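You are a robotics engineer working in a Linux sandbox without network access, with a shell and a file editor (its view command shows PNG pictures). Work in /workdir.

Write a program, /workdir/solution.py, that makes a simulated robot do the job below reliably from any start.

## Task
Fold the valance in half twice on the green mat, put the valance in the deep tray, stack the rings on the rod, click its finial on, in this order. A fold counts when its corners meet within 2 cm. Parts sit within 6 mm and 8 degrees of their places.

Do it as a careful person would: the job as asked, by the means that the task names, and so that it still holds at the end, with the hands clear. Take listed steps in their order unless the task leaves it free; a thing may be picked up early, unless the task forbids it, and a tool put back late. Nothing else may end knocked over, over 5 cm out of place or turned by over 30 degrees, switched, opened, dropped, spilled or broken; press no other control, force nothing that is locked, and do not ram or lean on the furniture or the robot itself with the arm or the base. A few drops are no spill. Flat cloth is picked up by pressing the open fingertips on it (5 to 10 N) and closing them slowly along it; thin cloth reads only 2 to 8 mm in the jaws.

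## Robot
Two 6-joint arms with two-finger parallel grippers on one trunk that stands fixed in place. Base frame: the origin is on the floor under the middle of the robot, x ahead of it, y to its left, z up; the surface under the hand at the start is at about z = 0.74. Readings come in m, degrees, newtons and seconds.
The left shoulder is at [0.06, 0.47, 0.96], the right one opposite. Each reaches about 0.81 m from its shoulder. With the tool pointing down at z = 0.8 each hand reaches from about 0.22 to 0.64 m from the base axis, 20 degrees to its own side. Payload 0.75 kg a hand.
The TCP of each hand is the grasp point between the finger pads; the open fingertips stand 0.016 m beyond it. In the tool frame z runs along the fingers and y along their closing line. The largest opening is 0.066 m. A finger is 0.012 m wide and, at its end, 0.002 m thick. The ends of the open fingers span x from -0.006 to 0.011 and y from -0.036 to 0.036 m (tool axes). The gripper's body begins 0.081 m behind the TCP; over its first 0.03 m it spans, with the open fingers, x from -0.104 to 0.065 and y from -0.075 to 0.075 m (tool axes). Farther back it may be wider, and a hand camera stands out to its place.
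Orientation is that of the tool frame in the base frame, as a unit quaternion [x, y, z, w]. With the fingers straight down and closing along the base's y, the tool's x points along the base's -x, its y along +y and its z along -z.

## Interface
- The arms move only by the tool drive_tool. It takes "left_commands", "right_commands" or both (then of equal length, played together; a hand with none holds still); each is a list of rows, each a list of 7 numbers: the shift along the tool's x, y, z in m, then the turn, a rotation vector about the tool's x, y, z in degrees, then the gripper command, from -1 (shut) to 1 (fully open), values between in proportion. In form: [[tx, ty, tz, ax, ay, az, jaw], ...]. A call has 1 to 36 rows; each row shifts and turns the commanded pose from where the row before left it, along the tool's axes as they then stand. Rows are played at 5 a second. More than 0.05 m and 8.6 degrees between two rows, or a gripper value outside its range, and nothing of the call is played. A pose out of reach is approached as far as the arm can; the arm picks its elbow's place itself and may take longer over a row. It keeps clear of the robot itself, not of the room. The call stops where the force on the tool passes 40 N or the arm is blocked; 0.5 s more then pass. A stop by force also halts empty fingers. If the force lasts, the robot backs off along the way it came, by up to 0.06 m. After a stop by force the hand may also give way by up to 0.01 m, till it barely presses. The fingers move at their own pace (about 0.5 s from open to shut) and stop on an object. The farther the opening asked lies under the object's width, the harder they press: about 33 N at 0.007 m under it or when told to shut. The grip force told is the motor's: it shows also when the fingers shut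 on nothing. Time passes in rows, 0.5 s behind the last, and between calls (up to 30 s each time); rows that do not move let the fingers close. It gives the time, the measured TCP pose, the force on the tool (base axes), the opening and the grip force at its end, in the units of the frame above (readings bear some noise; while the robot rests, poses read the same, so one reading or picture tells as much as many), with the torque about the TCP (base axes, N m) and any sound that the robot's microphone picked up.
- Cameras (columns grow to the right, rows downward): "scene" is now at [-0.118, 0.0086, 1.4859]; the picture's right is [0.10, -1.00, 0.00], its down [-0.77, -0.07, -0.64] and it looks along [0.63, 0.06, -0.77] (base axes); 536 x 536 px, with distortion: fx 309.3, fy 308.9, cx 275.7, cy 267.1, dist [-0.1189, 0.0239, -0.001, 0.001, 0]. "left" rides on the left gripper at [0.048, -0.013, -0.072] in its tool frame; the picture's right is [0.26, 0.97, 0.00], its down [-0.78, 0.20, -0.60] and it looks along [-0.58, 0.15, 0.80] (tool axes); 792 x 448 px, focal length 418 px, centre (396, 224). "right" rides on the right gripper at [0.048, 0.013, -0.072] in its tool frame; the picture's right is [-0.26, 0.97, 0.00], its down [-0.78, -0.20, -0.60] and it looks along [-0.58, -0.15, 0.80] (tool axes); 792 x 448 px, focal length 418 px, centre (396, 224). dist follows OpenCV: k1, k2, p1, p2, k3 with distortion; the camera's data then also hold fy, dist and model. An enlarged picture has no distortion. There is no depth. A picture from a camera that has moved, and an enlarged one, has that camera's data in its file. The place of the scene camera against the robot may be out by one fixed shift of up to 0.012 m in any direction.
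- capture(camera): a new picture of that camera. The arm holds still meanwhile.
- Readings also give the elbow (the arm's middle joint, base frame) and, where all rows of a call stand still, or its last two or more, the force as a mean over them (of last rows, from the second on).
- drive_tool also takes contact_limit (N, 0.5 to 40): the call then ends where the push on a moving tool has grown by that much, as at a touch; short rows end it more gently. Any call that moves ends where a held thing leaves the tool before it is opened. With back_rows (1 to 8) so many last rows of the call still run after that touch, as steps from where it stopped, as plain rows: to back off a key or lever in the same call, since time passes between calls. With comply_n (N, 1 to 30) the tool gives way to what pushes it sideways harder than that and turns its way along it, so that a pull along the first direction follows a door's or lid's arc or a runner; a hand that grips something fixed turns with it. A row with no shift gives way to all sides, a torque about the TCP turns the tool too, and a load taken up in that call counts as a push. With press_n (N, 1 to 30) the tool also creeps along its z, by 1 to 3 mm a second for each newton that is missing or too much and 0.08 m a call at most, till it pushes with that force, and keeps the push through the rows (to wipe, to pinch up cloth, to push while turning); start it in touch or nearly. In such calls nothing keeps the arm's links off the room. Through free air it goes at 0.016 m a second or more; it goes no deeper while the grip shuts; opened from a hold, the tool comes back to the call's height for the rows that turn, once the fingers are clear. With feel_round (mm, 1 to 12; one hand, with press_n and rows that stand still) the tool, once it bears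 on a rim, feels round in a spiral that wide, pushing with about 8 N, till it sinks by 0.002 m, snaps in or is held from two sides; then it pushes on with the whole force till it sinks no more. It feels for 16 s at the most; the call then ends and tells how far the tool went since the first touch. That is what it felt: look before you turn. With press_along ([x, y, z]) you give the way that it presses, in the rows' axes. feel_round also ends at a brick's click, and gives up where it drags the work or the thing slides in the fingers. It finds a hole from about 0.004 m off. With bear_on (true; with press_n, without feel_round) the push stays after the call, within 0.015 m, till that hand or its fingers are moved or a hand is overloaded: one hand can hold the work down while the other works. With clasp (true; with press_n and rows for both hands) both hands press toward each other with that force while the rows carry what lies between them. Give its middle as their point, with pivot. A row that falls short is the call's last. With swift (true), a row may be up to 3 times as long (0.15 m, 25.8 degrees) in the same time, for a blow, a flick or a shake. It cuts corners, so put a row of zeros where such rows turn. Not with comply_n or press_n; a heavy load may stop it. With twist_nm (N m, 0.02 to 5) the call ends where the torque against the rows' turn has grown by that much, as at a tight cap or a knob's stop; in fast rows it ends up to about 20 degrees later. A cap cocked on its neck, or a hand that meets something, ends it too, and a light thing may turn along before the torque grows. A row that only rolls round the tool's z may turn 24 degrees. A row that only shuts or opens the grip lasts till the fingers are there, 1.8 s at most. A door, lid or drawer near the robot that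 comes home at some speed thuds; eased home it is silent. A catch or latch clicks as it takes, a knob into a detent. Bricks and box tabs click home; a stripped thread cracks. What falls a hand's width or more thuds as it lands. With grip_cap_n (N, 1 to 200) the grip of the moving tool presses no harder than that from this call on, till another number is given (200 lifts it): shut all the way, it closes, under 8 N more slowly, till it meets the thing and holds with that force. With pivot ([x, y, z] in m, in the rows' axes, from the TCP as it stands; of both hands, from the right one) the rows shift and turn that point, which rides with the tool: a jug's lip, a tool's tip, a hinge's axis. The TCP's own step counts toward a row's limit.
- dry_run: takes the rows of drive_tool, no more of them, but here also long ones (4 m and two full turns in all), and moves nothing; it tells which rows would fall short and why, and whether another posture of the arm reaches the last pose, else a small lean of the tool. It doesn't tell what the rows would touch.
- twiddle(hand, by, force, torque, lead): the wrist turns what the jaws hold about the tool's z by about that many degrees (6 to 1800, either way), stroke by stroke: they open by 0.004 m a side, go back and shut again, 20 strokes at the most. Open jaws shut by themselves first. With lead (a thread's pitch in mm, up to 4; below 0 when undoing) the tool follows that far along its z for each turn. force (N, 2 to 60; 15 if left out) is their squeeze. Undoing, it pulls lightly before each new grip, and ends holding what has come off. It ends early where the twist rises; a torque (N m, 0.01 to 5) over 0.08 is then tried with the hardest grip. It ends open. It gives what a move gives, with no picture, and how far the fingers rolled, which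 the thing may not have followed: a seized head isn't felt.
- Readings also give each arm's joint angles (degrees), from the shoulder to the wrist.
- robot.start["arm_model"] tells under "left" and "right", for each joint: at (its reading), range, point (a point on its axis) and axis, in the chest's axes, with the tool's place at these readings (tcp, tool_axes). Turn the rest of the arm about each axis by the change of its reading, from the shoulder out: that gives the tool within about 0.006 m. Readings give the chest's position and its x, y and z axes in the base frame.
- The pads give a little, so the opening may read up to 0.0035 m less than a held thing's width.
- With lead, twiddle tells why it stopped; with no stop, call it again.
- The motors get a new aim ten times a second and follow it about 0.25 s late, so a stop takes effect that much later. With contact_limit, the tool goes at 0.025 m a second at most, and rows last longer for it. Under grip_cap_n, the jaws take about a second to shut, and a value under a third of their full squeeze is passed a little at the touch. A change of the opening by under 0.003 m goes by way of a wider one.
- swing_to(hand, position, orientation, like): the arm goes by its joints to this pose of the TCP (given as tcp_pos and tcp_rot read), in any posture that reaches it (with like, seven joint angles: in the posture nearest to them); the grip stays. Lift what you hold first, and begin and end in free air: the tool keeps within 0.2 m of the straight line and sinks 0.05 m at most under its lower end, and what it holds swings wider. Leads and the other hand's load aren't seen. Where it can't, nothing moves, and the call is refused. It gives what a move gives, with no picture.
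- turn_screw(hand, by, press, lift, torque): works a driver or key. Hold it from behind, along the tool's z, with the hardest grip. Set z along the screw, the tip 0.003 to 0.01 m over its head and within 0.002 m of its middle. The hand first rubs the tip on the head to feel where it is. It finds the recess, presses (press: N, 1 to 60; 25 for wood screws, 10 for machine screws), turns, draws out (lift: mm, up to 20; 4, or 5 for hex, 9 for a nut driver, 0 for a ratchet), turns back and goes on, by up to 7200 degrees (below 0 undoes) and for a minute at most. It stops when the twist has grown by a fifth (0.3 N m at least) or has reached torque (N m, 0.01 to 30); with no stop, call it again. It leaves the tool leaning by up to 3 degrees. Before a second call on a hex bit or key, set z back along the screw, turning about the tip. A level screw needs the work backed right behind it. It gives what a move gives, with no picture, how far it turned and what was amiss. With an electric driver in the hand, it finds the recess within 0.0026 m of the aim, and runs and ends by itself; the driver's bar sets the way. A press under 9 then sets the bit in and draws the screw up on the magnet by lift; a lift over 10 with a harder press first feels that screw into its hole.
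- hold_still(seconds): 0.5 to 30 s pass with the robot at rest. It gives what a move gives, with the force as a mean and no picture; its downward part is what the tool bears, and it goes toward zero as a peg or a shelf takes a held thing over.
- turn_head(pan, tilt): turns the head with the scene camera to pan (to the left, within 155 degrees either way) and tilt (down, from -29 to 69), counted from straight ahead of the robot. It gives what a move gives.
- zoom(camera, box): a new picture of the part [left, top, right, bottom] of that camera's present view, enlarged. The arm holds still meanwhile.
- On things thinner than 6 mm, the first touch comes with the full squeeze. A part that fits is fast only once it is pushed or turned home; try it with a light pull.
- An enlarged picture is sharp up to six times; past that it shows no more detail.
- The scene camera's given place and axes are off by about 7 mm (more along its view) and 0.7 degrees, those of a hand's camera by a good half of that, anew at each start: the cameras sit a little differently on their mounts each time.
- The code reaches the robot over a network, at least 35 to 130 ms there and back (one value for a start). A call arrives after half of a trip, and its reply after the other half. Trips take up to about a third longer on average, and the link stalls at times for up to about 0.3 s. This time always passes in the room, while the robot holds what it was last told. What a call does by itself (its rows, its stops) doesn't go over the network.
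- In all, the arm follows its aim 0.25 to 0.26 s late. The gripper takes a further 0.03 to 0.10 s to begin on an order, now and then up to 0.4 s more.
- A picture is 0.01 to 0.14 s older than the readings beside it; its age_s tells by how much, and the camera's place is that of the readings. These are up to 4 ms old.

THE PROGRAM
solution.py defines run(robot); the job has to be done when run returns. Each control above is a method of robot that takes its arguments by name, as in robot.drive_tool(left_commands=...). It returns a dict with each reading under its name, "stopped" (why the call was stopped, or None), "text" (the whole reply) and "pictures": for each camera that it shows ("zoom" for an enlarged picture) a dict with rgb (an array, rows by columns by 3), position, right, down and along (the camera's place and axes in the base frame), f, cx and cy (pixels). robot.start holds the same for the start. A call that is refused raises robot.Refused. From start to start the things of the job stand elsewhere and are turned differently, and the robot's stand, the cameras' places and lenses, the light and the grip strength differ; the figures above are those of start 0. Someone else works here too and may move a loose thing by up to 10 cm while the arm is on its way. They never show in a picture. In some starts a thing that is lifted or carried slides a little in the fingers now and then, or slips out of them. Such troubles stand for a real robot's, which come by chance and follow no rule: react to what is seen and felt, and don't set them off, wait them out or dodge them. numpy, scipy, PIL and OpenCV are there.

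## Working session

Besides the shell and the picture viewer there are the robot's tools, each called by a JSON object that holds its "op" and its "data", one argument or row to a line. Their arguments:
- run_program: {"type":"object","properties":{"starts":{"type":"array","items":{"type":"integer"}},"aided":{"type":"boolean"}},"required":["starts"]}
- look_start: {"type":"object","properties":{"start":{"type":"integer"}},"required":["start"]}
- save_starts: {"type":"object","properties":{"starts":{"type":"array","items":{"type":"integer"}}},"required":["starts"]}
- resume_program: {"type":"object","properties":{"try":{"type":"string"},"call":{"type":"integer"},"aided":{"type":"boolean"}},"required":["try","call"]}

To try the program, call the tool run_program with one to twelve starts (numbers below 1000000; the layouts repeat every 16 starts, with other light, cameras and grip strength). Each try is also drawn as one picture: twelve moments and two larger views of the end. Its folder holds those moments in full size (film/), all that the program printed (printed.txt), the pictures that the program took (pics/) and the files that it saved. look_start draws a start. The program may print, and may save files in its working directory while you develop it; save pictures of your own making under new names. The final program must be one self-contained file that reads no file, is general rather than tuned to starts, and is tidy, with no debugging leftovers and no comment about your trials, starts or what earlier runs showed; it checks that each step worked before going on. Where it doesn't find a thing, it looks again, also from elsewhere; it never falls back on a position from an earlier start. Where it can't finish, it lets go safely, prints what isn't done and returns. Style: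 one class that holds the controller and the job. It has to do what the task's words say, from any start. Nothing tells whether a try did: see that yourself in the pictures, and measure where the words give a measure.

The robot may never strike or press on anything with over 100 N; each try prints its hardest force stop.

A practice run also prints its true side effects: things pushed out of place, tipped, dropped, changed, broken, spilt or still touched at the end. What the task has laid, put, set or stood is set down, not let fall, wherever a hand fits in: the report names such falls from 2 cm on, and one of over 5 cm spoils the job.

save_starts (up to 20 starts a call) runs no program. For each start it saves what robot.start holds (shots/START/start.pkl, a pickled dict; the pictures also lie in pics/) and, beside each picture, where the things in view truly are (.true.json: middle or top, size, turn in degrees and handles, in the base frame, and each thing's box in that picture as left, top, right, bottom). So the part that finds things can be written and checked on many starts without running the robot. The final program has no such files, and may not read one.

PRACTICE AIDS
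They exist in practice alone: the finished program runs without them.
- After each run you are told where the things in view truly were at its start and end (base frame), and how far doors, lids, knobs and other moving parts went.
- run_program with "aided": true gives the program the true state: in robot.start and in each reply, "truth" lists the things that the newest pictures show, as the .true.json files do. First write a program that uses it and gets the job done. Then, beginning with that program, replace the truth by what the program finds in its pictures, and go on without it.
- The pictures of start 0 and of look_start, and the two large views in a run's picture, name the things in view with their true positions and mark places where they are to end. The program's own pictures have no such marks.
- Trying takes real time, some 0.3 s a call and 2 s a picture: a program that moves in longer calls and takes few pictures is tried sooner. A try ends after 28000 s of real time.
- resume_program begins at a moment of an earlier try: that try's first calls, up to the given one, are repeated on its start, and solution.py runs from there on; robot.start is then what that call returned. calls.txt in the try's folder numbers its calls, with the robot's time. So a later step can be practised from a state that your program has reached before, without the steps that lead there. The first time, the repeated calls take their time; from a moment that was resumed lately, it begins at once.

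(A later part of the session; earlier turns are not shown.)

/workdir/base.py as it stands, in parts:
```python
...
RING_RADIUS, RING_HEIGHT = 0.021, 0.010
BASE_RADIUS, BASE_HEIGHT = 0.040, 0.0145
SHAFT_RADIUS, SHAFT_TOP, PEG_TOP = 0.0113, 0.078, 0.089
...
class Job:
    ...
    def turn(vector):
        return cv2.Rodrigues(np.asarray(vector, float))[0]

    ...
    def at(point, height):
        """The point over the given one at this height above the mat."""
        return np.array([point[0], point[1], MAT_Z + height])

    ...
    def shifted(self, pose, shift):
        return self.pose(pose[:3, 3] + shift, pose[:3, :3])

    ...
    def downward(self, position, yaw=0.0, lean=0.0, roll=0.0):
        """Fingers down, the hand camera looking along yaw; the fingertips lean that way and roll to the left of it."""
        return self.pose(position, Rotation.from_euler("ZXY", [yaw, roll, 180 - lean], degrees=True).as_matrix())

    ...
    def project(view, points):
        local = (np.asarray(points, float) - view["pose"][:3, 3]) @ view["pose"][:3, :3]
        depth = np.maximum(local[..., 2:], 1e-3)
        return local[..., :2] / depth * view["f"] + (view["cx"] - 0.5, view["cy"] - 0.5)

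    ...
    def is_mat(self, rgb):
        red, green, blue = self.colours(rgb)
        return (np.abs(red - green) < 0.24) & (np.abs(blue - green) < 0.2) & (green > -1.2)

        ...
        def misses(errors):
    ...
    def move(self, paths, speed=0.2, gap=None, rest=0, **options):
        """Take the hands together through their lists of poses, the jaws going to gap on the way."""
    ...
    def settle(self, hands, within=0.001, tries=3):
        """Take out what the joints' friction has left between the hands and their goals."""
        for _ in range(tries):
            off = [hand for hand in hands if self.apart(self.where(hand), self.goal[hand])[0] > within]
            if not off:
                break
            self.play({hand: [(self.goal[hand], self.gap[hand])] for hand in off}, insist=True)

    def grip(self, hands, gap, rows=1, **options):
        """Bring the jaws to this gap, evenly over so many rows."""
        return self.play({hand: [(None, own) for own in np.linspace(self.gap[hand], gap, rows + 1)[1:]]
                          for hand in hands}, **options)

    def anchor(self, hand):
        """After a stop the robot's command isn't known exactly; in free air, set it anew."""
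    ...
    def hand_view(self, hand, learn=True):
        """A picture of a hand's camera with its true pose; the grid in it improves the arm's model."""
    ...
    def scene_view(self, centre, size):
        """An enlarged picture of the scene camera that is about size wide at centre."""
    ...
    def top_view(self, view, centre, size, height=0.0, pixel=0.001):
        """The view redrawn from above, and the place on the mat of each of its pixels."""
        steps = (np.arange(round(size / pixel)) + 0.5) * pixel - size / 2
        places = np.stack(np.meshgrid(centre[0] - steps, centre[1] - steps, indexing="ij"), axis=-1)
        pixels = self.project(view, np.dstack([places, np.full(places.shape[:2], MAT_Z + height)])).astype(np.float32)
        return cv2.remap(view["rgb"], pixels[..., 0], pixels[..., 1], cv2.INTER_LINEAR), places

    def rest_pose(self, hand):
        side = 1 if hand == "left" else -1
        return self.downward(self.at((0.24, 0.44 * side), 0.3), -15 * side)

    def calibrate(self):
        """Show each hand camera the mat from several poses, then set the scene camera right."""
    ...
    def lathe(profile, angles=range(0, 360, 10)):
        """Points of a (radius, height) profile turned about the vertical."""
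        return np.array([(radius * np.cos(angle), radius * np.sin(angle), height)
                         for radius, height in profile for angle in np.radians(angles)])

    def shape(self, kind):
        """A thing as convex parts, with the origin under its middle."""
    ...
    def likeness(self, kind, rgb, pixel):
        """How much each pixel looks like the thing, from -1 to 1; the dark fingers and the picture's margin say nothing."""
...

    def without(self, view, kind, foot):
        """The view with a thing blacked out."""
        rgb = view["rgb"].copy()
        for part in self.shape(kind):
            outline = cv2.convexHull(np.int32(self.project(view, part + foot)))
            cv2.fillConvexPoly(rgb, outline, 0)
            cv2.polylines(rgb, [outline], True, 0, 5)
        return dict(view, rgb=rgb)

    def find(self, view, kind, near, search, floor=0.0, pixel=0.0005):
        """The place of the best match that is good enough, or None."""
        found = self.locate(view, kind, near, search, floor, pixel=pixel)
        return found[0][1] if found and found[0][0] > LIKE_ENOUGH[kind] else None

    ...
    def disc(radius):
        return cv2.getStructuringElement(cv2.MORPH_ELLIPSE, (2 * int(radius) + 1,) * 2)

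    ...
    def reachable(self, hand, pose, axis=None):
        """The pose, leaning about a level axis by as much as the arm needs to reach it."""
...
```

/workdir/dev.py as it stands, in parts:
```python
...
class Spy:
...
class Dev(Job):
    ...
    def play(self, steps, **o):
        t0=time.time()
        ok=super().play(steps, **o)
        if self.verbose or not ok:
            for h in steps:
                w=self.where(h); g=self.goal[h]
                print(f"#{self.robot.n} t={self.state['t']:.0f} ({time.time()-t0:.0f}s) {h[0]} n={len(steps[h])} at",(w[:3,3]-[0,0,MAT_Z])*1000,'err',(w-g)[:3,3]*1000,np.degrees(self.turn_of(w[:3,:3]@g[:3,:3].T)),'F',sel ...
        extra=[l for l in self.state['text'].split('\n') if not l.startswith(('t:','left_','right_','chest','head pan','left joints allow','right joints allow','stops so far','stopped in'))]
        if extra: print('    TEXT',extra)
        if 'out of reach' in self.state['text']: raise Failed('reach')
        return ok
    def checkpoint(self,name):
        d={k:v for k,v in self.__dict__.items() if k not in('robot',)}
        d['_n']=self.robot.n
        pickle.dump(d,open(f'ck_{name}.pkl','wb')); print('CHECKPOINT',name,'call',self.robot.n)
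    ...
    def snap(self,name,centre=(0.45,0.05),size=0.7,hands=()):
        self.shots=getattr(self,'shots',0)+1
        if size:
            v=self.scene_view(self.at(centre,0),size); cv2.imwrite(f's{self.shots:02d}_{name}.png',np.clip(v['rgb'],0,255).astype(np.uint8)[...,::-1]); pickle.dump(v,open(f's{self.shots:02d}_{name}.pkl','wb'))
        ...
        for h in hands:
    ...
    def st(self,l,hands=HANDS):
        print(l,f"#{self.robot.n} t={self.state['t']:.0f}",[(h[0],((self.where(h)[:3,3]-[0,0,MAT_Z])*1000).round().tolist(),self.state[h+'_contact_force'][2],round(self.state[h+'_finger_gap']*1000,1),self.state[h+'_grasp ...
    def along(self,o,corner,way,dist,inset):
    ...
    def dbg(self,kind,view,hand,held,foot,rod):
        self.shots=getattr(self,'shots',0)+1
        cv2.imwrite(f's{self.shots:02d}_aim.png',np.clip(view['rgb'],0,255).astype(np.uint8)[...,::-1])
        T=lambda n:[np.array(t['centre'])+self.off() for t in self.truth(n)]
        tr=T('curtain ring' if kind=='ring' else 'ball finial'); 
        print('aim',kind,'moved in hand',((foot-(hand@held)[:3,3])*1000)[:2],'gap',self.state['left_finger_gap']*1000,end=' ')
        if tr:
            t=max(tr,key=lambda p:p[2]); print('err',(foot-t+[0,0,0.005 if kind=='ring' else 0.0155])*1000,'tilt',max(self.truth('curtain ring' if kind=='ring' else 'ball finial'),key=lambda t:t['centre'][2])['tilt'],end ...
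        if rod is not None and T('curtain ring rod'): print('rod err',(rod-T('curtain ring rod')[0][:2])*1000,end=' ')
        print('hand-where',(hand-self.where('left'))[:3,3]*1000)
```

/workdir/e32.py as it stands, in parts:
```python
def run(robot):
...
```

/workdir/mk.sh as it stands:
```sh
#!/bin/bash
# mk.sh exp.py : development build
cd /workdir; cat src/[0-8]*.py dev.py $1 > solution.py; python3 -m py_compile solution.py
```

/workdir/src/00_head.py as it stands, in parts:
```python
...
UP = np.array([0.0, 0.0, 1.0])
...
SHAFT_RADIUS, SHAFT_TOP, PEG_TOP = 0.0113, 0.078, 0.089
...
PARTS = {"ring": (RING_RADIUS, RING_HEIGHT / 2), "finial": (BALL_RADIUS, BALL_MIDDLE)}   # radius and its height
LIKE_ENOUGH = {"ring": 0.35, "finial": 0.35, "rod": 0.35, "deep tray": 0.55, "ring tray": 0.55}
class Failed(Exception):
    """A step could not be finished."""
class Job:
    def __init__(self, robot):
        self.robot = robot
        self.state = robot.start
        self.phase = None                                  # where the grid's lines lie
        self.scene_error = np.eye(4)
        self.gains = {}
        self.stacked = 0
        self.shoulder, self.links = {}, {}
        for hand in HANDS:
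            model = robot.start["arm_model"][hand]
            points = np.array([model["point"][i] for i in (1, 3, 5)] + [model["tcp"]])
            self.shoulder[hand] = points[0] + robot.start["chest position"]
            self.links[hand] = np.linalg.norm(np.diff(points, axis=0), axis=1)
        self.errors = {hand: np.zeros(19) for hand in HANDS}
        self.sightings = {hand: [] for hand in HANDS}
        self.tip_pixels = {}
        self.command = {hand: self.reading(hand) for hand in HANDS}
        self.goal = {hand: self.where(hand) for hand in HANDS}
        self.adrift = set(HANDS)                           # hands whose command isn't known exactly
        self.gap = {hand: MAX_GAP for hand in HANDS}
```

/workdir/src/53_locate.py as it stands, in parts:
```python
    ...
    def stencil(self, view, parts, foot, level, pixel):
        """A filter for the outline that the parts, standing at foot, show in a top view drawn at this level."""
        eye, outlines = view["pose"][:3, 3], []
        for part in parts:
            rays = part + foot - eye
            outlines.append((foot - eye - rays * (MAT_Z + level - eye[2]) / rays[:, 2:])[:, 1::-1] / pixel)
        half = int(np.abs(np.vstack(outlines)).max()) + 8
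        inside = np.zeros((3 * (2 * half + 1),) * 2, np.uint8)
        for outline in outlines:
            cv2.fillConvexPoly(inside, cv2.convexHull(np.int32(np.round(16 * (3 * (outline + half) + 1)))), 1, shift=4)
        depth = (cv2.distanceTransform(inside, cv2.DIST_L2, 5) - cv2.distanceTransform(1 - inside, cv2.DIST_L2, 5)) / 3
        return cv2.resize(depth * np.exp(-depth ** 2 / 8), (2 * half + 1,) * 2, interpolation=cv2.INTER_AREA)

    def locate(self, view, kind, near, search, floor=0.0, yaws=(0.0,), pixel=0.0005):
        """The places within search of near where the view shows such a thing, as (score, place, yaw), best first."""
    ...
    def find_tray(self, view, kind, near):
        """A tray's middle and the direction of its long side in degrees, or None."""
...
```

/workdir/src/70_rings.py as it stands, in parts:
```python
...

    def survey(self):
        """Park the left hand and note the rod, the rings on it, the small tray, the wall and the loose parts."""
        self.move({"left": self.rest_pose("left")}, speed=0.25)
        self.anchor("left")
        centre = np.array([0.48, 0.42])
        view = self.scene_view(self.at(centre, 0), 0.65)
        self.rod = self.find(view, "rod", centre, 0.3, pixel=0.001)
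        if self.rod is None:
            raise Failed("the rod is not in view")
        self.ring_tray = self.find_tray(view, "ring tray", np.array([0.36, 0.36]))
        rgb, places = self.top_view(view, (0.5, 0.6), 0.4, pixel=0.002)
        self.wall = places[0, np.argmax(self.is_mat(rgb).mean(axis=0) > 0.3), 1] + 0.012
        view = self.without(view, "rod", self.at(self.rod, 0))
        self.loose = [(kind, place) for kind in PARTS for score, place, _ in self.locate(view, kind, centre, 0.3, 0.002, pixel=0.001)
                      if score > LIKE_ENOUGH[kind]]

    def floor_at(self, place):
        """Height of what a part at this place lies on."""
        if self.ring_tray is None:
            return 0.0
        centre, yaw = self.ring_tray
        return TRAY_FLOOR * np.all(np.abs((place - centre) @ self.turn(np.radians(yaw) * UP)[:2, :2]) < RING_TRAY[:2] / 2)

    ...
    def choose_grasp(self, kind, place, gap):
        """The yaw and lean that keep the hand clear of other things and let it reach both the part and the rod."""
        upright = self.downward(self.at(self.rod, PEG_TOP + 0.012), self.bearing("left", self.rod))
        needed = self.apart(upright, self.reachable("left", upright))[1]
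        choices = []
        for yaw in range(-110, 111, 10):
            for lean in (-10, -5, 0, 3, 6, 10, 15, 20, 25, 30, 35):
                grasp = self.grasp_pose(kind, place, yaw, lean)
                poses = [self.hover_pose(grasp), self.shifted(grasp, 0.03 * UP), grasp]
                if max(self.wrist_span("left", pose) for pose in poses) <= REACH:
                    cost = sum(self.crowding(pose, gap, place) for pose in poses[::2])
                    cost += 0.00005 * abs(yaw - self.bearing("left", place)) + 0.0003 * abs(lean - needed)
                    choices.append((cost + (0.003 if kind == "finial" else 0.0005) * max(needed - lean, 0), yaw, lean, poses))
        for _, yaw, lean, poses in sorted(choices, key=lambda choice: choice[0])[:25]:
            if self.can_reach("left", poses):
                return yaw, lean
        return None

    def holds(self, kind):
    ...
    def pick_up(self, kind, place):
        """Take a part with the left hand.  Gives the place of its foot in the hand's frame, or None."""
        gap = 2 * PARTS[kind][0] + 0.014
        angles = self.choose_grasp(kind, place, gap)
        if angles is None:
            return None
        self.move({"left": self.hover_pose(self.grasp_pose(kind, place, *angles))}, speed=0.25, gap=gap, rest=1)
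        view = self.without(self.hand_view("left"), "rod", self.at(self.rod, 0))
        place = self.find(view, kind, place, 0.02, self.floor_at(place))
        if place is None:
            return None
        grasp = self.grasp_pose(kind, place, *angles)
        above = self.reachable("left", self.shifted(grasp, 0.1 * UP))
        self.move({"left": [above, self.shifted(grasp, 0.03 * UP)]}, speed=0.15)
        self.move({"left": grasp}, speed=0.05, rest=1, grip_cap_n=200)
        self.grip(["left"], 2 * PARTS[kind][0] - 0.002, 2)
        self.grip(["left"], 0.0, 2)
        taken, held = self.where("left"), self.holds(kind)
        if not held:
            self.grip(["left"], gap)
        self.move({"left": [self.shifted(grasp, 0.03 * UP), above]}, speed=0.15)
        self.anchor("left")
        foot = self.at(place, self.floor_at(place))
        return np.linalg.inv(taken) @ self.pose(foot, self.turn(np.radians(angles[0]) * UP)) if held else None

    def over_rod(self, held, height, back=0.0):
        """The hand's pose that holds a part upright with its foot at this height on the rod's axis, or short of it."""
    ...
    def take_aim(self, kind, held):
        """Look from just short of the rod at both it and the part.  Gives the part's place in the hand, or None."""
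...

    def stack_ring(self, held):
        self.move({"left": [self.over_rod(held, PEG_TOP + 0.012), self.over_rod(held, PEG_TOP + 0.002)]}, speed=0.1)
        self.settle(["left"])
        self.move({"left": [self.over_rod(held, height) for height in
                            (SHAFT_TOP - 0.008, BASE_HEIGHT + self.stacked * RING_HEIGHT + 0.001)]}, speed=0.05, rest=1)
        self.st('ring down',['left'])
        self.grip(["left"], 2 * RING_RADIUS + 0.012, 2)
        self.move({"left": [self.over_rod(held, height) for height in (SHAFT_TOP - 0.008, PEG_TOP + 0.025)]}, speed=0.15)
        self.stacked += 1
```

```bash
cd /workdir; python3 - <<'E'
p='src/53_locate.py'; s=open(p).read()
a=s.index("    def without"); b=s.index("    def find(")
s=s[:a]+'''    def silhouette(self, view, kind, foot):
        mask = np.zeros(view["rgb"].shape[:2], np.uint8)
        for part in self.shape(kind):
            cv2.fillConvexPoly(mask, cv2.convexHull(np.int32(np.round(self.project(view, part + foot)))), 1)
        return mask

    def without(self, view, kind, foot):
        """The view with a thing blacked out."""
        return dict(view, rgb=view["rgb"] * (1 - cv2.dilate(self.silhouette(view, kind, foot), self.disc(2)))[..., None])

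'''+s[b:]
open(p,'w').write(s)
E
cat > t_st.py <<'E'
import pickle,cv2,numpy as np,subprocess,time,glob
subprocess.run('cat src/[0-8]*.py > base.py',shell=True)
from base import *
np.set_printoptions(precision=2,suppress=True,linewidth=220)
ims=[]
for f in sorted(glob.glob('runs/042*/stack*.pkl')):
    view,rod=pickle.load(open(f,'rb')); j=Job.__new__(Job); j.stacked=0; j.rod=rod
    like=j.likeness('ring',view['rgb'],0.0004)[0]
    covered=j.silhouette(view,'rod',j.at(rod,0)); out=[]
    covered*=0
    hull=cv2.convexHull(np.int32(j.project(view,j.lathe([(SHAFT_RADIUS,0.01),(SHAFT_RADIUS,SHAFT_TOP)])+j.at(rod,0)))); c2=cv2.fillConvexPoly(covered.copy(),hull,1); o2=[]
    for k in range(7):
        m=j.silhouette(view,'ring',j.at(rod,BASE_HEIGHT+k*RING_HEIGHT))
        out.append(like[m>covered].mean()); covered|=m; o2.append(like[m>c2].mean()); c2|=m
    print(f[5:],np.array(out),np.array(o2))
    ims.append(np.vstack([view['rgb'][150:400,170:370],np.dstack([like*127+127]*3)[150:400,170:370]]))
cv2.imwrite('v/t.png',np.clip(np.hstack(ims[::2]),0,255)[...,::-1].astype(np.uint8))
E
python3 t_st.py
```

```text
042_start0/stack1.pkl [ 0.24 -0.74 -0.96 -0.99 -0.9  -0.91 -1.  ] [ 0.59 -0.66 -0.91 -1.   -1.   -0.93 -1.  ]
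042_start0/stack2.pkl [ 0.29  0.19 -0.87 -0.99 -0.91 -0.94 -1.  ] [ 0.63  0.71 -0.8  -1.   -1.   -0.95 -1.  ]
042_start0/stack3.pkl [ 0.54  0.24  0.04 -0.96 -0.92 -0.92 -1.  ] [ 0.7   0.69  0.67 -0.93 -1.   -0.94 -1.  ]
042_start0/stack4.pkl [ 0.82  0.58  0.04 -0.19 -0.86 -0.93 -1.  ] [ 0.68  0.95  0.63  0.68 -0.92 -0.94 -1.  ]
042_start0/stack5.pkl [ 0.81  0.98  0.52 -0.26  0.02 -0.76 -1.  ] [ 0.68  0.95  0.88  0.49  0.65 -0.79 -1.  ]
042_start14/stack1.pkl [ 0.11 -0.61 -0.98 -0.99 -0.96 -0.94 -1.  ] [ 0.44 -0.36 -0.95 -1.   -1.   -0.96 -1.  ]
042_start14/stack2.pkl [ 0.12  0.21 -0.78 -0.99 -0.95 -0.93 -1.  ] [ 0.4   0.65 -0.74 -1.   -1.   -0.96 -1.  ]
042_start14/stack3.pkl [ 0.46  0.26 -0.02 -0.94 -0.95 -0.93 -1.  ] [ 0.41  0.72  0.74 -0.89 -1.   -0.96 -1.  ]
042_start14/stack4.pkl [ 0.56  0.64 -0.04 -0.16 -0.93 -0.93 -1.  ] [ 0.37  0.7   0.58  0.73 -0.97 -0.95 -1.  ]
042_start14/stack5.pkl [ 0.56  0.88  0.52 -0.2  -0.07 -0.92 -1.  ] [ 0.4   0.66  0.63  0.5   0.7  -0.94 -1.  ]
042_start9/stack1.pkl [ 0.26 -0.68 -0.93 -0.97 -0.79 -0.91 -1.  ] [ 0.67 -0.67 -0.86 -1.   -1.   -0.94 -1.  ]
042_start9/stack2.pkl [ 0.29  0.25 -0.68 -0.98 -0.82 -0.9  -1.  ] [ 0.61  0.81 -0.54 -1.   -1.   -0.92 -1.  ]
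042_start9/stack3.pkl [ 0.53  0.22  0.14 -0.82 -0.8  -0.89 -1.  ] [ 0.66  0.56  0.69 -0.67 -1.   -0.92 -1.  ]
042_start9/stack4.pkl [ 0.78  0.43  0.09 -0.19 -0.7  -0.91 -1.  ] [ 0.6   0.77  0.65  0.64 -0.76 -0.94 -1.  ]
042_start9/stack5.pkl [ 0.76  0.93  0.44 -0.23  0.15 -0.8  -1.  ] [ 0.56  0.78  0.93  0.56  0.7  -0.83 -1.  ]
```

View /workdir/v/t.png

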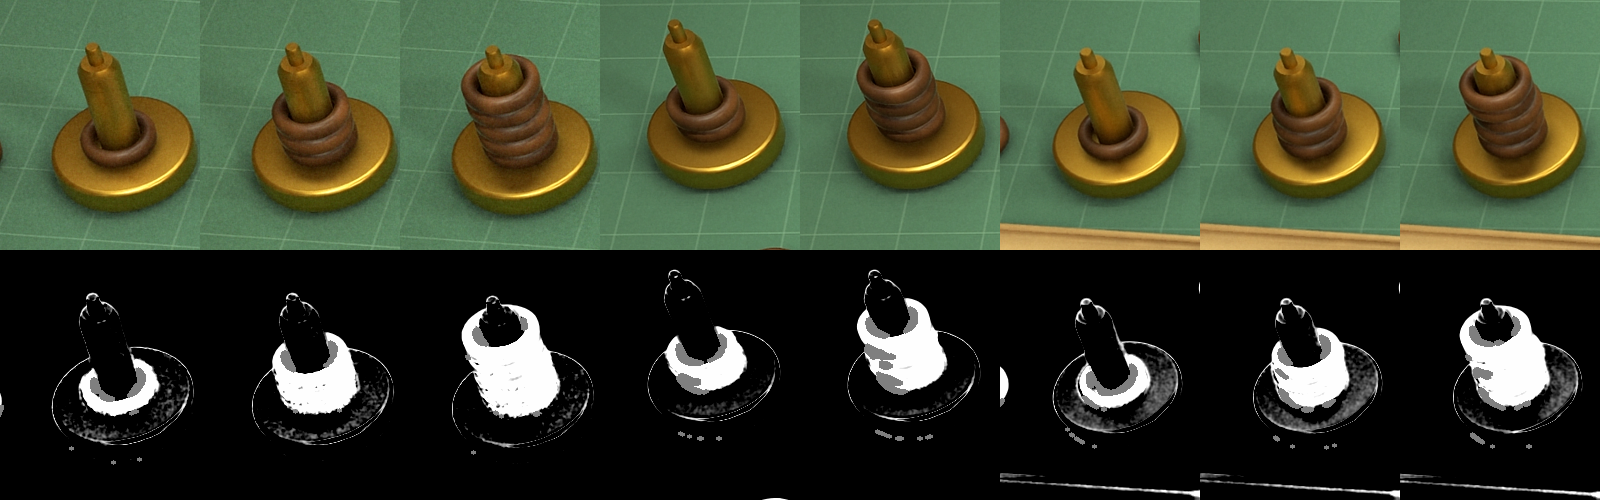

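```bash
cd /workdir; python3 - <<'E'
p='src/70_rings.py'; s=open(p).read()
a=s.index("    def survey"); b=s.index("    def floor_at")
s=s[:a]+'''    def park(self, *hands):
        self.move({hand: self.rest_pose(hand) for hand in hands}, speed=0.25)
        for hand in hands:
            self.anchor(hand)

    def survey(self):
        """Park the left hand and note the rod, the rings on it, the small tray, the wall and the loose parts."""
        self.park("left")
        centre = np.array([0.48, 0.42])
        view = self.scene_view(self.at(centre, 0), 0.65)
        rod = self.find(view, "rod", centre, 0.3, pixel=0.001)
        if rod is None:
            rod = self.search("rod")
        if rod is None:
            raise Failed("the rod is not to be seen")
        self.rod = rod
        self.ring_tray = self.find_tray(view, "ring tray", np.array([0.36, 0.36]))
        rgb, places = self.top_view(view, (0.5, 0.6), 0.4, pixel=0.002)
        self.wall = places[0, np.argmax(self.is_mat(rgb).mean(axis=0) > 0.3), 1] + 0.012
        self.stacked = self.count_rings(view)
        view = self.without(view, "rod", self.at(self.rod, 0))
        self.loose = [(kind, place) for kind in PARTS for score, place, _ in self.locate(view, kind, centre, 0.3, 0.002, pixel=0.001)
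                      if score > LIKE_ENOUGH[kind] and place[1] < self.wall - 0.02]

    def count_rings(self, view):
        """How many rings are on the rod: each shows a little more brown beside the shaft than the one under it."""
        likeness = self.likeness("ring", view["rgb"], 0.001)[0]
        covered = self.silhouette(view, self.shape("rod")[2:], self.at(self.rod, 0))
        for count in range(7):
            ring = self.silhouette(view, self.shape("ring"), self.at(self.rod, BASE_HEIGHT + count * RING_HEIGHT))
            if likeness[ring > covered].sum() <= 0:
                break
            covered |= ring
        return count

    def search(self, kind, wide=True):
        """Look for a thing from elsewhere: behind the rod and over the mat with the hand camera, and all over with the head."""
        spots = [] if kind == "rod" else [(self.rod + (0.09, 0.02), -60)]
        if wide:
            spots += [((x, y), -20) for x in (0.33, 0.52, 0.7) for y in (0.48, 0.28, 0.08)]
        for spot, yaw in spots:
            pose = self.downward(self.at(spot, 0), yaw) @ self.pose((0.09, 0, -0.16))
            pose[0, 3] = max(pose[0, 3], 0.26)
            self.move({"left": self.reachable("left", pose)}, speed=0.25, rest=1)
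            view = self.hand_view("left")
            if kind != "rod":
                view = self.without(view, "rod", self.at(self.rod, 0))
            for score, place, _ in self.locate(view, kind, np.array(spot), 0.12, pixel=0.001):
                if score > LIKE_ENOUGH[kind] + 0.15 and not self.given_up(place):
                    return place
        return None

    def given_up(self, place):
        return sum(np.linalg.norm(place - other) < 0.015 for other in self.misses) >= 3

'''+s[b:]
a=s.index("    def stack_ring(")
s=s[:a]+'''    def put_back(self, held, grasp, gap):
        """Set what the left hand holds down where it was taken."""
        self.move({"left": [self.reachable("left", self.shifted(grasp, 0.11 * UP)), self.shifted(grasp, 0.03 * UP)]})
        self.move({"left": self.shifted(grasp, 0.001 * UP)}, speed=0.05, rest=1)
        self.grip(["left"], gap, 2)
        self.move({"left": self.reachable("left", self.shifted(grasp, 0.11 * UP))}, speed=0.15)

    def bring(self, kind, place):
        """Fetch a part and hold it just over the rod's peg.  Gives its pose in the hand, or None."""
        self.misses.append(place)
        taken = self.pick_up(kind, place)
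        if taken is None:
            return None
        grasp, held = taken
        for _ in range(3):
            aimed = self.take_aim(kind, held)
            if aimed is not None:
                self.move({"left": [self.over_rod(aimed, PEG_TOP + lift) for lift in (0.015, 0.003)]}, speed=0.1)
                self.settle(["left"], 0.0007)
            if not self.holds(kind):
                break
            if aimed is not None:
                return aimed
            self.survey()
        if self.state["left_finger_gap"] > 0.003:
            self.put_back(held, grasp, 2 * PARTS[kind][0] + 0.012)
        return None

    def leave_rod(self, kind, held):
        self.grip(["left"], 2 * PARTS[kind][0] + 0.014, 2)
        self.move({"left": [self.over_rod(held, height) for height in (SHAFT_TOP, PEG_TOP + 0.035)]}, speed=0.15)

    def stack_rings(self):
        expected = 0
        for _ in range(20):
            self.survey()
            rings = [place for kind, place in self.loose if kind == "ring" and not self.given_up(place)]
            expected = max(expected, self.stacked + len(rings))
            self.note('rings', self.stacked, len(rings))
            place = max(rings, key=lambda ring: ring[0]) if rings else self.search("ring", wide=self.stacked < expected)
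            if place is None:
                break
            held = self.bring("ring", place)
            if held is not None:
                heights = SHAFT_TOP - 0.008, BASE_HEIGHT + self.stacked * RING_HEIGHT + 0.001
                self.move({"left": [self.over_rod(held, height) for height in heights]}, speed=0.05, rest=1)
                self.st('ring down',['left'])
                self.leave_rod("ring", held)
        if self.stacked < expected or not expected:
            raise Failed(f"only {self.stacked} rings are on the rod")

    def finial_is_on(self):
        self.park("left")
        view = self.scene_view(self.at(self.rod, SHAFT_TOP), 0.2)
        return self.find(view, "finial", self.rod, 0.005, SHAFT_TOP) is not None

    def click_finial(self):
        for _ in range(6):
            self.survey()
            balls = [place for kind, place in self.loose if kind == "finial" and not self.given_up(place)]
            place = balls[0] if balls else self.search("finial")
            if place is None:
                break
            held = self.bring("finial", place)
            if held is None:
                continue
            clicked = False
            for height in (0.0, -0.008, -0.014, -0.02):
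                self.move({"left": self.over_rod(held, SHAFT_TOP + height)}, speed=0.02, rest=1)
                self.st('press',['left'])
                clicked = "snap" in str(self.state.get("heard")) or "click" in str(self.state.get("heard"))
                if clicked:
                    break
            self.move({"left": self.over_rod(held, SHAFT_TOP - 0.002)}, speed=0.05)
            self.leave_rod("finial", held)
            self.note('clicked', clicked)
            if self.finial_is_on() and clicked:
                return
        raise Failed("the finial is not clicked on")

'''
s=s.replace('''        return np.linalg.inv(taken) @ self.pose(foot, self.turn(np.radians(angles[0]) * UP)) if held else None''',
'''        return (grasp, np.linalg.inv(taken) @ self.pose(foot, self.turn(np.radians(angles[0]) * UP))) if held else None''')
s=s.replace("0.0003 * abs(lean - needed)","0.00003 * (lean - needed) ** 2")
s=s.replace('''        if angles is None:
            return None
''','''        self.note(kind, place*1000, angles)
        if angles is None:
            return None
''').replace('''        if place is None:
            return None
        grasp =''','''        if place is None:
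            self.note('not there'); self.snap('nothere',size=0,hands=['left'])
            return None
        grasp =''')
open(p,'w').write(s)
p='src/53_locate.py'; s=open(p).read()
s=s.replace("def silhouette(self, view, kind, foot):","def silhouette(self, view, parts, foot):").replace("""        for part in self.shape(kind):
            cv2.fillConvexPoly(mask""","""        for part in parts:
            cv2.fillConvexPoly(mask""").replace("""        return dict(view, rgb=view["rgb"] * (1 - cv2.dilate(self.silhouette(view, kind, foot), self.disc(2)))[..., None])""","""        hidden = cv2.dilate(self.silhouette(view, self.shape(kind), foot), self.disc(2))
        return dict(view, rgb=view["rgb"] * (1 - hidden)[..., None])""")
open(p,'w').write(s)
p='src/00_head.py'; s=open(p).read()
s=s.replace("        self.stacked = 0\n","        self.stacked = 0\n        self.misses = []\n")
open(p,'w').write(s)
p='dev.py'; s=open(p).read()
s=s.replace("print(l,f\"#","self.note(l,f\"#").replace("print('aim',kind","self.note('aim',kind").replace("print('err',","self.note('err',").replace("print('rod err'","self.note('rod err'").replace("print('hand-where'","self.note('hand-where'")
s=s.replace("""                print(f"#{self.robot.n} t=""","""                (self.note if ok else print)(f"#{self.robot.n} t=""")
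s+='''    def note(self,*a,**k):
        print(*a,**k,file=open('log.txt','a'))
'''
open(p,'w').write(s)
E
cat > e31.py <<'E'
def run(robot):
    j=Dev(Spy(robot)); j.verbose=False
    j.calibrate(); j.checkpoint('cal')
    try:
        j.stack_rings(); j.checkpoint('rings'); j.click_finial(); print('DONE',len(j.misses))
    except Failed as e: print('FAILED',e)
E
./mk.sh e31.py
```

```text
(no output)
```

{"op": "run_program", "data": {
  "starts": [1,5,7,14,26,43],
  "aided": true
}}

```text
start 1: the program ran to its end; ended at 153 s after 135 calls; force stops 0; side effects: none; picture: runs/044_start1/film.png
truly, at the start (base frame, m): valance middle [0.434, 0.012, 0.746], its own corners [[0.379, -0.011, 0.742], [0.331, -0.234, 0.745], [0.425, 0.038, 0.754], [0.553, 0.255, 0.742]], 60% lying open; green mat top [0.612, 0.019, 0.74], turned -90.0 degrees; order tray top [0.424, -0.367, 0.745], turned -87.0 degrees; curtain ring rod middle [0.518, 0.31, 0.785], turned -88.0 degrees; curtain ring middle [0.314, 0.292, 0.75], turned 15.0 degrees; curtain ring middle [0.425, 0.269, 0.75], turned -77.0 degrees; curtain ring middle [0.402, 0.348, 0.75], turned -133.0 degrees; curtain ring middle [0.417, 0.468, 0.745], turned -103.0 degrees; curtain ring middle [0.626, 0.294, 0.745], turned 119.0 degrees; ball finial middle [0.306, 0.545, 0.755], turned 1.0 degrees; curtain ring tray middle [0.35, 0.316, 0.744], turned -91.0 degrees; deep tray middle [0.424, -0.367, 0.755], turned -87.0 degrees
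truly, at the end (base frame, m): valance middle [0.434, 0.012, 0.746], its own corners [[0.379, -0.011, 0.742], [0.331, -0.234, 0.745], [0.425, 0.038, 0.754], [0.553, 0.255, 0.742]], 60% lying open; green mat top [0.612, 0.019, 0.74], turned -90.0 degrees; order tray top [0.424, -0.367, 0.745], turned -87.0 degrees; curtain ring rod middle [0.518, 0.31, 0.785], turned -88.0 degrees; curtain ring middle [0.517, 0.31, 0.803], turned 35.0 degrees; curtain ring middle [0.517, 0.311, 0.772], turned -6.0 degrees; curtain ring middle [0.517, 0.308, 0.793], turned -132.0 degrees; curtain ring middle [0.518, 0.308, 0.782], turned -122.0 degrees; curtain ring middle [0.517, 0.31, 0.761], turned 120.0 degrees; ball finial middle [0.306, 0.545, 0.755], turned 1.0 degrees; deep tray middle [0.424, -0.367, 0.755], turned -87.0 degrees; bobbin case middle [0.35, -0.62, 0.747], turned -90.0 degrees; hem guide middle [0.275, -0.664, 0.748], turned -90.0 degrees; curtain ring tray middle [0.348, 0.316, 0.744], turned -92.0 degrees; bobbin cover middle [0.445, -0.625, 0.758], turned -90.0 degrees; wound bobbin middle [0.35, -0.69, 0.746], turned -90.0 degrees
CHECKPOINT cal call 20
FAILED only 4 rings are on the rod

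start 5: the program ran to its end; ended at 160 s after 135 calls; force stops 0; side effects: none; picture: runs/044_start5/film.png
truly, at the start (base frame, m): valance middle [0.434, 0.011, 0.746], its own corners [[0.379, -0.011, 0.742], [0.331, -0.235, 0.745], [0.425, 0.037, 0.754], [0.553, 0.255, 0.742]], 60% lying open; green mat top [0.612, 0.019, 0.74], turned -90.0 degrees; order tray top [0.449, -0.38, 0.745], turned -82.0 degrees; curtain ring rod middle [0.546, 0.359, 0.785], turned -87.0 degrees; curtain ring middle [0.371, 0.455, 0.745], turned -77.0 degrees; curtain ring middle [0.284, 0.34, 0.75], turned -44.0 degrees; curtain ring middle [0.39, 0.335, 0.75], turned -100.0 degrees; curtain ring middle [0.304, 0.263, 0.75], turned -14.0 degrees; curtain ring middle [0.316, 0.565, 0.745], turned -18.0 degrees; ball finial middle [0.418, 0.263, 0.76], turned -94.0 degrees; curtain ring tray middle [0.349, 0.303, 0.744], turned -94.0 degrees; deep tray middle [0.449, -0.38, 0.755], turned -82.0 degrees
truly, at the end (base frame, m): valance middle [0.434, 0.011, 0.746], its own corners [[0.379, -0.011, 0.742], [0.331, -0.235, 0.745], [0.425, 0.037, 0.754], [0.553, 0.255, 0.742]], 60% lying open; green mat top [0.612, 0.019, 0.74], turned -90.0 degrees; order tray top [0.449, -0.38, 0.745], turned -82.0 degrees; curtain ring rod middle [0.546, 0.359, 0.785], turned -87.0 degrees; curtain ring middle [0.546, 0.359, 0.772], turned -89.0 degrees; curtain ring middle [0.545, 0.357, 0.803], turned -27.0 degrees; curtain ring middle [0.545, 0.36, 0.761], turned -73.0 degrees; curtain ring middle [0.545, 0.357, 0.793], turned 33.0 degrees; curtain ring middle [0.545, 0.36, 0.782], turned -123.0 degrees; ball finial middle [0.418, 0.263, 0.76], turned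 -94.0 degrees; curtain ring tray middle [0.349, 0.303, 0.744], turned -94.0 degrees; bobbin case middle [0.35, -0.62, 0.747], turned -90.0 degrees; hem guide middle [0.275, -0.664, 0.748], turned -90.0 degrees; deep tray middle [0.449, -0.38, 0.755], turned -82.0 degrees; bobbin cover middle [0.445, -0.625, 0.758], turned -90.0 degrees; wound bobbin middle [0.35, -0.69, 0.746], turned -90.0 degrees
CHECKPOINT cal call 20
FAILED only 4 rings are on the rod

start 7: the program ran to its end; ended at 134 s after 134 calls; force stops 0; side effects: none; picture: runs/044_start7/film.png
truly, at the start (base frame, m): valance middle [0.484, 0.061, 0.746], its own corners [[0.429, 0.039, 0.742], [0.381, -0.185, 0.745], [0.475, 0.087, 0.754], [0.603, 0.305, 0.742]], 60% lying open; green mat top [0.662, 0.069, 0.74], turned -90.0 degrees; order tray top [0.481, -0.342, 0.745], turned -92.0 degrees; curtain ring rod middle [0.572, 0.378, 0.785], turned -83.0 degrees; curtain ring middle [0.331, 0.412, 0.75], turned -101.0 degrees; curtain ring middle [0.531, 0.566, 0.745], turned -132.0 degrees; curtain ring middle [0.535, 0.462, 0.745], turned -94.0 degrees; curtain ring middle [0.406, 0.329, 0.75], turned 119.0 degrees; curtain ring middle [0.435, 0.403, 0.75], turned 25.0 degrees; ball finial middle [0.68, 0.358, 0.755], turned -26.0 degrees; curtain ring tray middle [0.381, 0.369, 0.744], turned -101.0 degrees; deep tray middle [0.481, -0.342, 0.755], turned -92.0 degrees
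truly, at the end (base frame, m): valance middle [0.484, 0.061, 0.746], its own corners [[0.429, 0.039, 0.742], [0.381, -0.185, 0.745], [0.475, 0.087, 0.754], [0.603, 0.305, 0.742]], 60% lying open; green mat top [0.662, 0.069, 0.74], turned -90.0 degrees; order tray top [0.481, -0.342, 0.745], turned -92.0 degrees; curtain ring rod middle [0.572, 0.378, 0.785], turned -83.0 degrees; curtain ring middle [0.331, 0.412, 0.75], turned -101.0 degrees; curtain ring middle [0.572, 0.379, 0.772], turned -150.0 degrees; curtain ring middle [0.571, 0.379, 0.761], turned -74.0 degrees; curtain ring middle [0.406, 0.329, 0.75], turned 119.0 degrees; curtain ring middle [0.435, 0.403, 0.75], turned 25.0 degrees; ball finial middle [0.68, 0.358, 0.755], turned -26.0 degrees; hem guide middle [0.325, -0.614, 0.748], turned -90.0 degrees; bobbin case middle [0.4, -0.57, 0.747], turned -90.0 degrees; curtain ring tray middle [0.381, 0.369, 0.744], turned -101.0 degrees; wound bobbin middle [0.4, -0.64, 0.746], turned -90.0 degrees; deep tray middle [0.481, -0.342, 0.755], turned -92.0 degrees; bobbin cover middle [0.495, -0.575, 0.758], turned -90.0 degrees
CHECKPOINT cal call 20
FAILED only 2 rings are on the rod

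start 14: the program ran to its end; ended at 168 s after 142 calls; force stops 0; side effects: none; picture: runs/044_start14/film.png
truly, at the start (base frame, m): valance middle [0.434, 0.011, 0.746], its own corners [[0.379, -0.011, 0.742], [0.331, -0.235, 0.745], [0.425, 0.037, 0.754], [0.553, 0.255, 0.742]], 60% lying open; green mat top [0.612, 0.019, 0.74], turned -90.0 degrees; order tray top [0.446, -0.391, 0.745], turned -81.0 degrees; curtain ring rod middle [0.626, 0.327, 0.785], turned -22.0 degrees; curtain ring middle [0.261, 0.346, 0.75], turned -89.0 degrees; curtain ring middle [0.406, 0.343, 0.75], turned 44.0 degrees; curtain ring middle [0.512, 0.278, 0.745], turned -179.0 degrees; curtain ring middle [0.495, 0.364, 0.745], turned 14.0 degrees; curtain ring middle [0.397, 0.484, 0.745], turned -44.0 degrees; ball finial middle [0.253, 0.275, 0.76], turned 163.0 degrees; curtain ring tray middle [0.331, 0.313, 0.744], turned -89.0 degrees; deep tray middle [0.446, -0.391, 0.755], turned -81.0 degrees
truly, at the end (base frame, m): valance middle [0.434, 0.011, 0.746], its own corners [[0.379, -0.011, 0.742], [0.331, -0.235, 0.745], [0.425, 0.037, 0.754], [0.553, 0.255, 0.742]], 60% lying open; green mat top [0.612, 0.019, 0.74], turned -90.0 degrees; order tray top [0.446, -0.391, 0.745], turned -81.0 degrees; curtain ring rod middle [0.626, 0.327, 0.785], turned -22.0 degrees; curtain ring middle [0.626, 0.328, 0.803], turned -14.0 degrees; curtain ring middle [0.628, 0.327, 0.782], turned 54.0 degrees; curtain ring middle [0.627, 0.326, 0.761], turned -163.0 degrees; curtain ring middle [0.626, 0.326, 0.772], turned 8.0 degrees; curtain ring middle [0.627, 0.327, 0.793], turned -59.0 degrees; ball finial middle [0.626, 0.327, 0.834],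 turned 149.0 degrees; curtain ring tray middle [0.331, 0.312, 0.744], turned -89.0 degrees; deep tray middle [0.446, -0.391, 0.755], turned -81.0 degrees; bobbin case middle [0.35, -0.62, 0.747], turned -90.0 degrees; hem guide middle [0.275, -0.664, 0.748], turned -90.0 degrees; bobbin cover middle [0.445, -0.625, 0.758], turned -90.0 degrees; wound bobbin middle [0.35, -0.69, 0.746], turned -90.0 degrees
CHECKPOINT cal call 20
CHECKPOINT rings call 119
    TEXT ['heard: snap']
DONE 6

start 26: the program ran to its end; ended at 173 s after 153 calls; force stops 0; side effects: none; picture: runs/044_start26/film.png
truly, at the start (base frame, m): valance middle [0.434, 0.111, 0.746], its own corners [[0.379, 0.089, 0.742], [0.331, -0.135, 0.745], [0.425, 0.137, 0.754], [0.553, 0.355, 0.742]], 60% lying open; green mat top [0.612, 0.119, 0.74], turned -90.0 degrees; order tray top [0.423, -0.28, 0.745], turned -83.0 degrees; curtain ring rod middle [0.515, 0.41, 0.785], turned -90.0 degrees; curtain ring middle [0.393, 0.452, 0.75], turned -167.0 degrees; curtain ring middle [0.272, 0.369, 0.75], turned -84.0 degrees; curtain ring middle [0.336, 0.447, 0.75], turned -84.0 degrees; curtain ring middle [0.271, 0.567, 0.745], turned 139.0 degrees; curtain ring middle [0.544, 0.495, 0.745], turned -46.0 degrees; ball finial middle [0.446, 0.615, 0.755], turned -19.0 degrees; curtain ring tray middle [0.338, 0.412, 0.744], turned -84.0 degrees; deep tray middle [0.423, -0.28, 0.755], turned -83.0 degrees
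truly, at the end (base frame, m): valance middle [0.434, 0.111, 0.746], its own corners [[0.379, 0.089, 0.742], [0.331, -0.135, 0.745], [0.425, 0.137, 0.754], [0.553, 0.355, 0.742]], 60% lying open; green mat top [0.612, 0.119, 0.74], turned -90.0 degrees; order tray top [0.423, -0.28, 0.745], turned -83.0 degrees; curtain ring rod middle [0.515, 0.41, 0.785], turned -90.0 degrees; curtain ring middle [0.514, 0.41, 0.772], turned -154.0 degrees; curtain ring middle [0.514, 0.411, 0.793], turned -71.0 degrees; curtain ring middle [0.516, 0.41, 0.782], turned -58.0 degrees; curtain ring middle [0.514, 0.411, 0.803], turned 112.0 degrees; curtain ring middle [0.514, 0.41, 0.761], turned -65.0 degrees; ball finial middle [0.515, 0.41, 0.834], turned -44.0 degrees; curtain ring tray middle [0.338, 0.412, 0.744], turned -84.0 degrees; hem guide middle [0.275, -0.564, 0.748], turned -90.0 degrees; bobbin case middle [0.35, -0.52, 0.747], turned -90.0 degrees; wound bobbin middle [0.35, -0.59, 0.746], turned -90.0 degrees; bobbin cover middle [0.445, -0.525, 0.758], turned -90.0 degrees; guide thumb nut middle [0.27, -0.655, 0.745], turned -90.0 degrees
CHECKPOINT cal call 20
CHECKPOINT rings call 130
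    TEXT ['heard: snap']
DONE 7

start 43: the program ran to its end; ended at 157 s after 138 calls; force stops 1, the hardest at 40 N; side effects: none; picture: runs/044_start43/film.png
truly, at the start (base frame, m): valance middle [0.434, 0.011, 0.746], its own corners [[0.379, -0.011, 0.742], [0.331, -0.235, 0.745], [0.425, 0.037, 0.754], [0.553, 0.255, 0.742]], 60% lying open; green mat top [0.612, 0.019, 0.74], turned -90.0 degrees; order tray top [0.428, -0.372, 0.745], turned -94.0 degrees; curtain ring rod middle [0.569, 0.324, 0.785], turned 2.0 degrees; curtain ring middle [0.308, 0.503, 0.745], turned 86.0 degrees; curtain ring middle [0.259, 0.285, 0.75], turned -83.0 degrees; curtain ring middle [0.252, 0.367, 0.75], turned 97.0 degrees; curtain ring middle [0.482, 0.349, 0.745], turned 53.0 degrees; curtain ring middle [0.546, 0.498, 0.745], turned -42.0 degrees; ball finial middle [0.325, 0.295, 0.76], turned -115.0 degrees; curtain ring tray middle [0.324, 0.329, 0.744], turned -83.0 degrees; deep tray middle [0.428, -0.372, 0.755], turned -94.0 degrees
truly, at the end (base frame, m): valance middle [0.434, 0.011, 0.746], its own corners [[0.379, -0.011, 0.742], [0.331, -0.235, 0.745], [0.425, 0.037, 0.754], [0.553, 0.255, 0.742]], 60% lying open; green mat top [0.612, 0.019, 0.74], turned -90.0 degrees; order tray top [0.428, -0.372, 0.745], turned -94.0 degrees; curtain ring rod middle [0.569, 0.324, 0.785], turned 2.0 degrees; curtain ring middle [0.569, 0.322, 0.782], turned 61.0 degrees; curtain ring middle [0.57, 0.323, 0.793], turned -88.0 degrees; curtain ring middle [0.569, 0.322, 0.803], turned 68.0 degrees; curtain ring middle [0.569, 0.322, 0.772], turned 57.0 degrees; curtain ring middle [0.569, 0.323, 0.761], turned -57.0 degrees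; ball finial middle [0.325, 0.295, 0.76], turned -116.0 degrees; deep tray middle [0.428, -0.372, 0.755], turned -94.0 degrees; bobbin case middle [0.35, -0.62, 0.747], turned -90.0 degrees; hem guide middle [0.275, -0.664, 0.748], turned -90.0 degrees; curtain ring tray middle [0.324, 0.329, 0.744], turned -83.0 degrees; bobbin cover middle [0.445, -0.625, 0.758], turned -90.0 degrees; wound bobbin middle [0.35, -0.69, 0.746], turned -90.0 degrees
CHECKPOINT cal call 20
#104 t=116 (2s) l n=2 at [253.3 370.8   8. ] err [0. 0. 0.] [0. 0. 0.] F [-0.2, 0.4, 3.9] gap 41.8 5.8  stopped in row 2 (left hand): the force on the tool passed its limit at 40 N (the readings are from after the stop); the commanded pose is now the measured one
FAILED only 4 rings are on the rod
```

```bash
cd /workdir; for s in 43 7 26; do echo == $s; cut -c1-150 runs/044_start$s/log.txt | grep -v "^ring down"; done; grep -h "press\|aim fin" runs/044_start14/log.txt; python3 sheet.py 044_start7 's0[3-7]*.png' 420
```

```text
== 43
rings 0 5
ring [546.2 499.4] (0, 0)
aim ring moved in hand [ 0.3 -1.1] gap 40.800000000000004 err [ 0.4 -0.3 -0.3] tilt 0 rod err [-0.2 -0.2] hand-where [-0.1  0.   0. ]
rings 1 4
ring [482.1 350. ] (-20, 6)
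aim ring moved in hand [-1.  -2.4] gap 40.5 err [ 0.2 -0.1 -0.4] tilt 0 rod err [-0.8 -0.1] hand-where [ 0.2  0.  -0. ]
rings 2 3
ring [307.9 503.3] (10, 0)
aim ring moved in hand [-0.9 -0.3] gap 40.5 err [-0.1  0.1  0.1] tilt 0 rod err [-0.2 -0.1] hand-where [ 0.1 -0.1  0. ]
rings 3 2
ring [261.2 287.8] (-10, 0)
aim ring moved in hand [-0.3 -0.1] gap 40.800000000000004 err [ 0.1 -0.4 -0.6] tilt 0 rod err [-0.2 -0.3] hand-where [0.  0.2 0.1]
rings 4 1
ring [254.7 369.9] (10, 0)
aim ring moved in hand [0.8 3. ] gap 40.800000000000004 err [ 0.4 -0.6 -0.3] tilt 1 rod err [-0.1 -0.6] hand-where [0.  0.1 0.1]
rings 4 0
== 7
rings 0 5
ring [532.9 462.9] (-30, 6)
aim ring moved in hand [-1.  -0.8] gap 40.9 err [-0.3 -0.4 -0.3] tilt 0 rod err [-0.5  0.3] hand-where [ 0.1 -0.   0. ]
rings 1 4
ring [528.8 566.5] (10, 0)
aim ring moved in hand [-0.8 -1. ] gap 40.7 err [-0.6  0.2 -1. ] tilt 0 rod err [-0.6  0.2] hand-where [ 0.1  0.  -0. ]
rings 2 3
ring [436.8 406.4] (50, 0)
not there
rings 2 3
ring [437.2 406.5] (50, 0)
not there
rings 2 3
ring [436.7 406.4] (50, 0)
not there
rings 2 2
ring [407.6 332. ] (-20, 0)
not there
rings 2 2
ring [407.7 332.1] (-20, 0)
not there
rings 2 2
ring [407.6 331.9] (-20, 0)
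not there
rings 2 1
ring [332.1 415.9] (-10, 0)
not there
rings 2 1
ring [332.1 416. ] (-10, 0)
not there
rings 2 1
ring [332.2 416.1] (-10, 0)
not there
rings 2 0
== 26
rings 0 5
ring [545.  494.2] (-70, 6)
rings 0 5
ring [480.4 525.5] (10, 0)
aim ring moved in hand [ 0.8 -0.5] gap 40.800000000000004 err [-0.2  0.2 -0.4] tilt 0 rod err [-0.6 -0.3] hand-where [-0.1 -0.   0.1]
rings 1 4
ring [396.6 454.4] (-20, 3)
aim ring moved in hand [-0.6 -1.2] gap 40.800000000000004 err [ 0.   0.2 -0.9] tilt 0 rod err [-0.8 -0.3] hand-where [ 0.  -0.2  0.1]
rings 2 3
ring [339.1 449.1] (-30, 0)
aim ring moved in hand [-2.1 -2.4] gap 40.5 err [-2.5 -0.3  4.8] tilt 1 rod err [-0.4 -0.2] hand-where [0.2 0.  0.2]
rings 3 2
ring [275.2 371. ] (-20, 0)
aim ring moved in hand [-0.4 -0.3] gap 40.800000000000004 err [ 0.1 -0.5 -0.7] tilt 1 rod err [ 0.  -0.4] hand-where [0.  0.1 0.1]
rings 4 1
ring [271.8 566.2] (20, 0)
aim ring moved in hand [1.8 1.5] gap 41.0 err [-0.1  0.   0. ] tilt 0 rod err [-0.7 -0.3] hand-where [-0.1 -0.   0.1]
rings 5 0
finial [450.1 616.6] (20, 3)
aim finial moved in hand [ 2.8 -0.8] gap 31.5 err [ 2.4 -0.1 -0.4] tilt 0 rod err [-1.6 -0.3] hand-where [0.1 0.  0.1]
press #147 t=167 [('l', [515.0, 410.0, 90.0], 17.9, 31.5, 31.1)]
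press #148 t=168 [('l', [519.0, 411.0, 79.0], 7.6, 31.5, 31.1)]
clicked True
aim finial moved in hand [2.3 2.9] gap 31.6 err [2.7 0.5 0.2] tilt 0 rod err [1.  0.8] hand-where [-0.1  0.  -0.1]
press #136 t=160 [('l', [619.0, 324.0, 81.0], 5.3, 31.6, 21.4)]
press #137 t=162 [('l', [620.0, 324.0, 79.0], 12.7, 31.6, 21.0)]
/workdir/runs/044_start7 5
```

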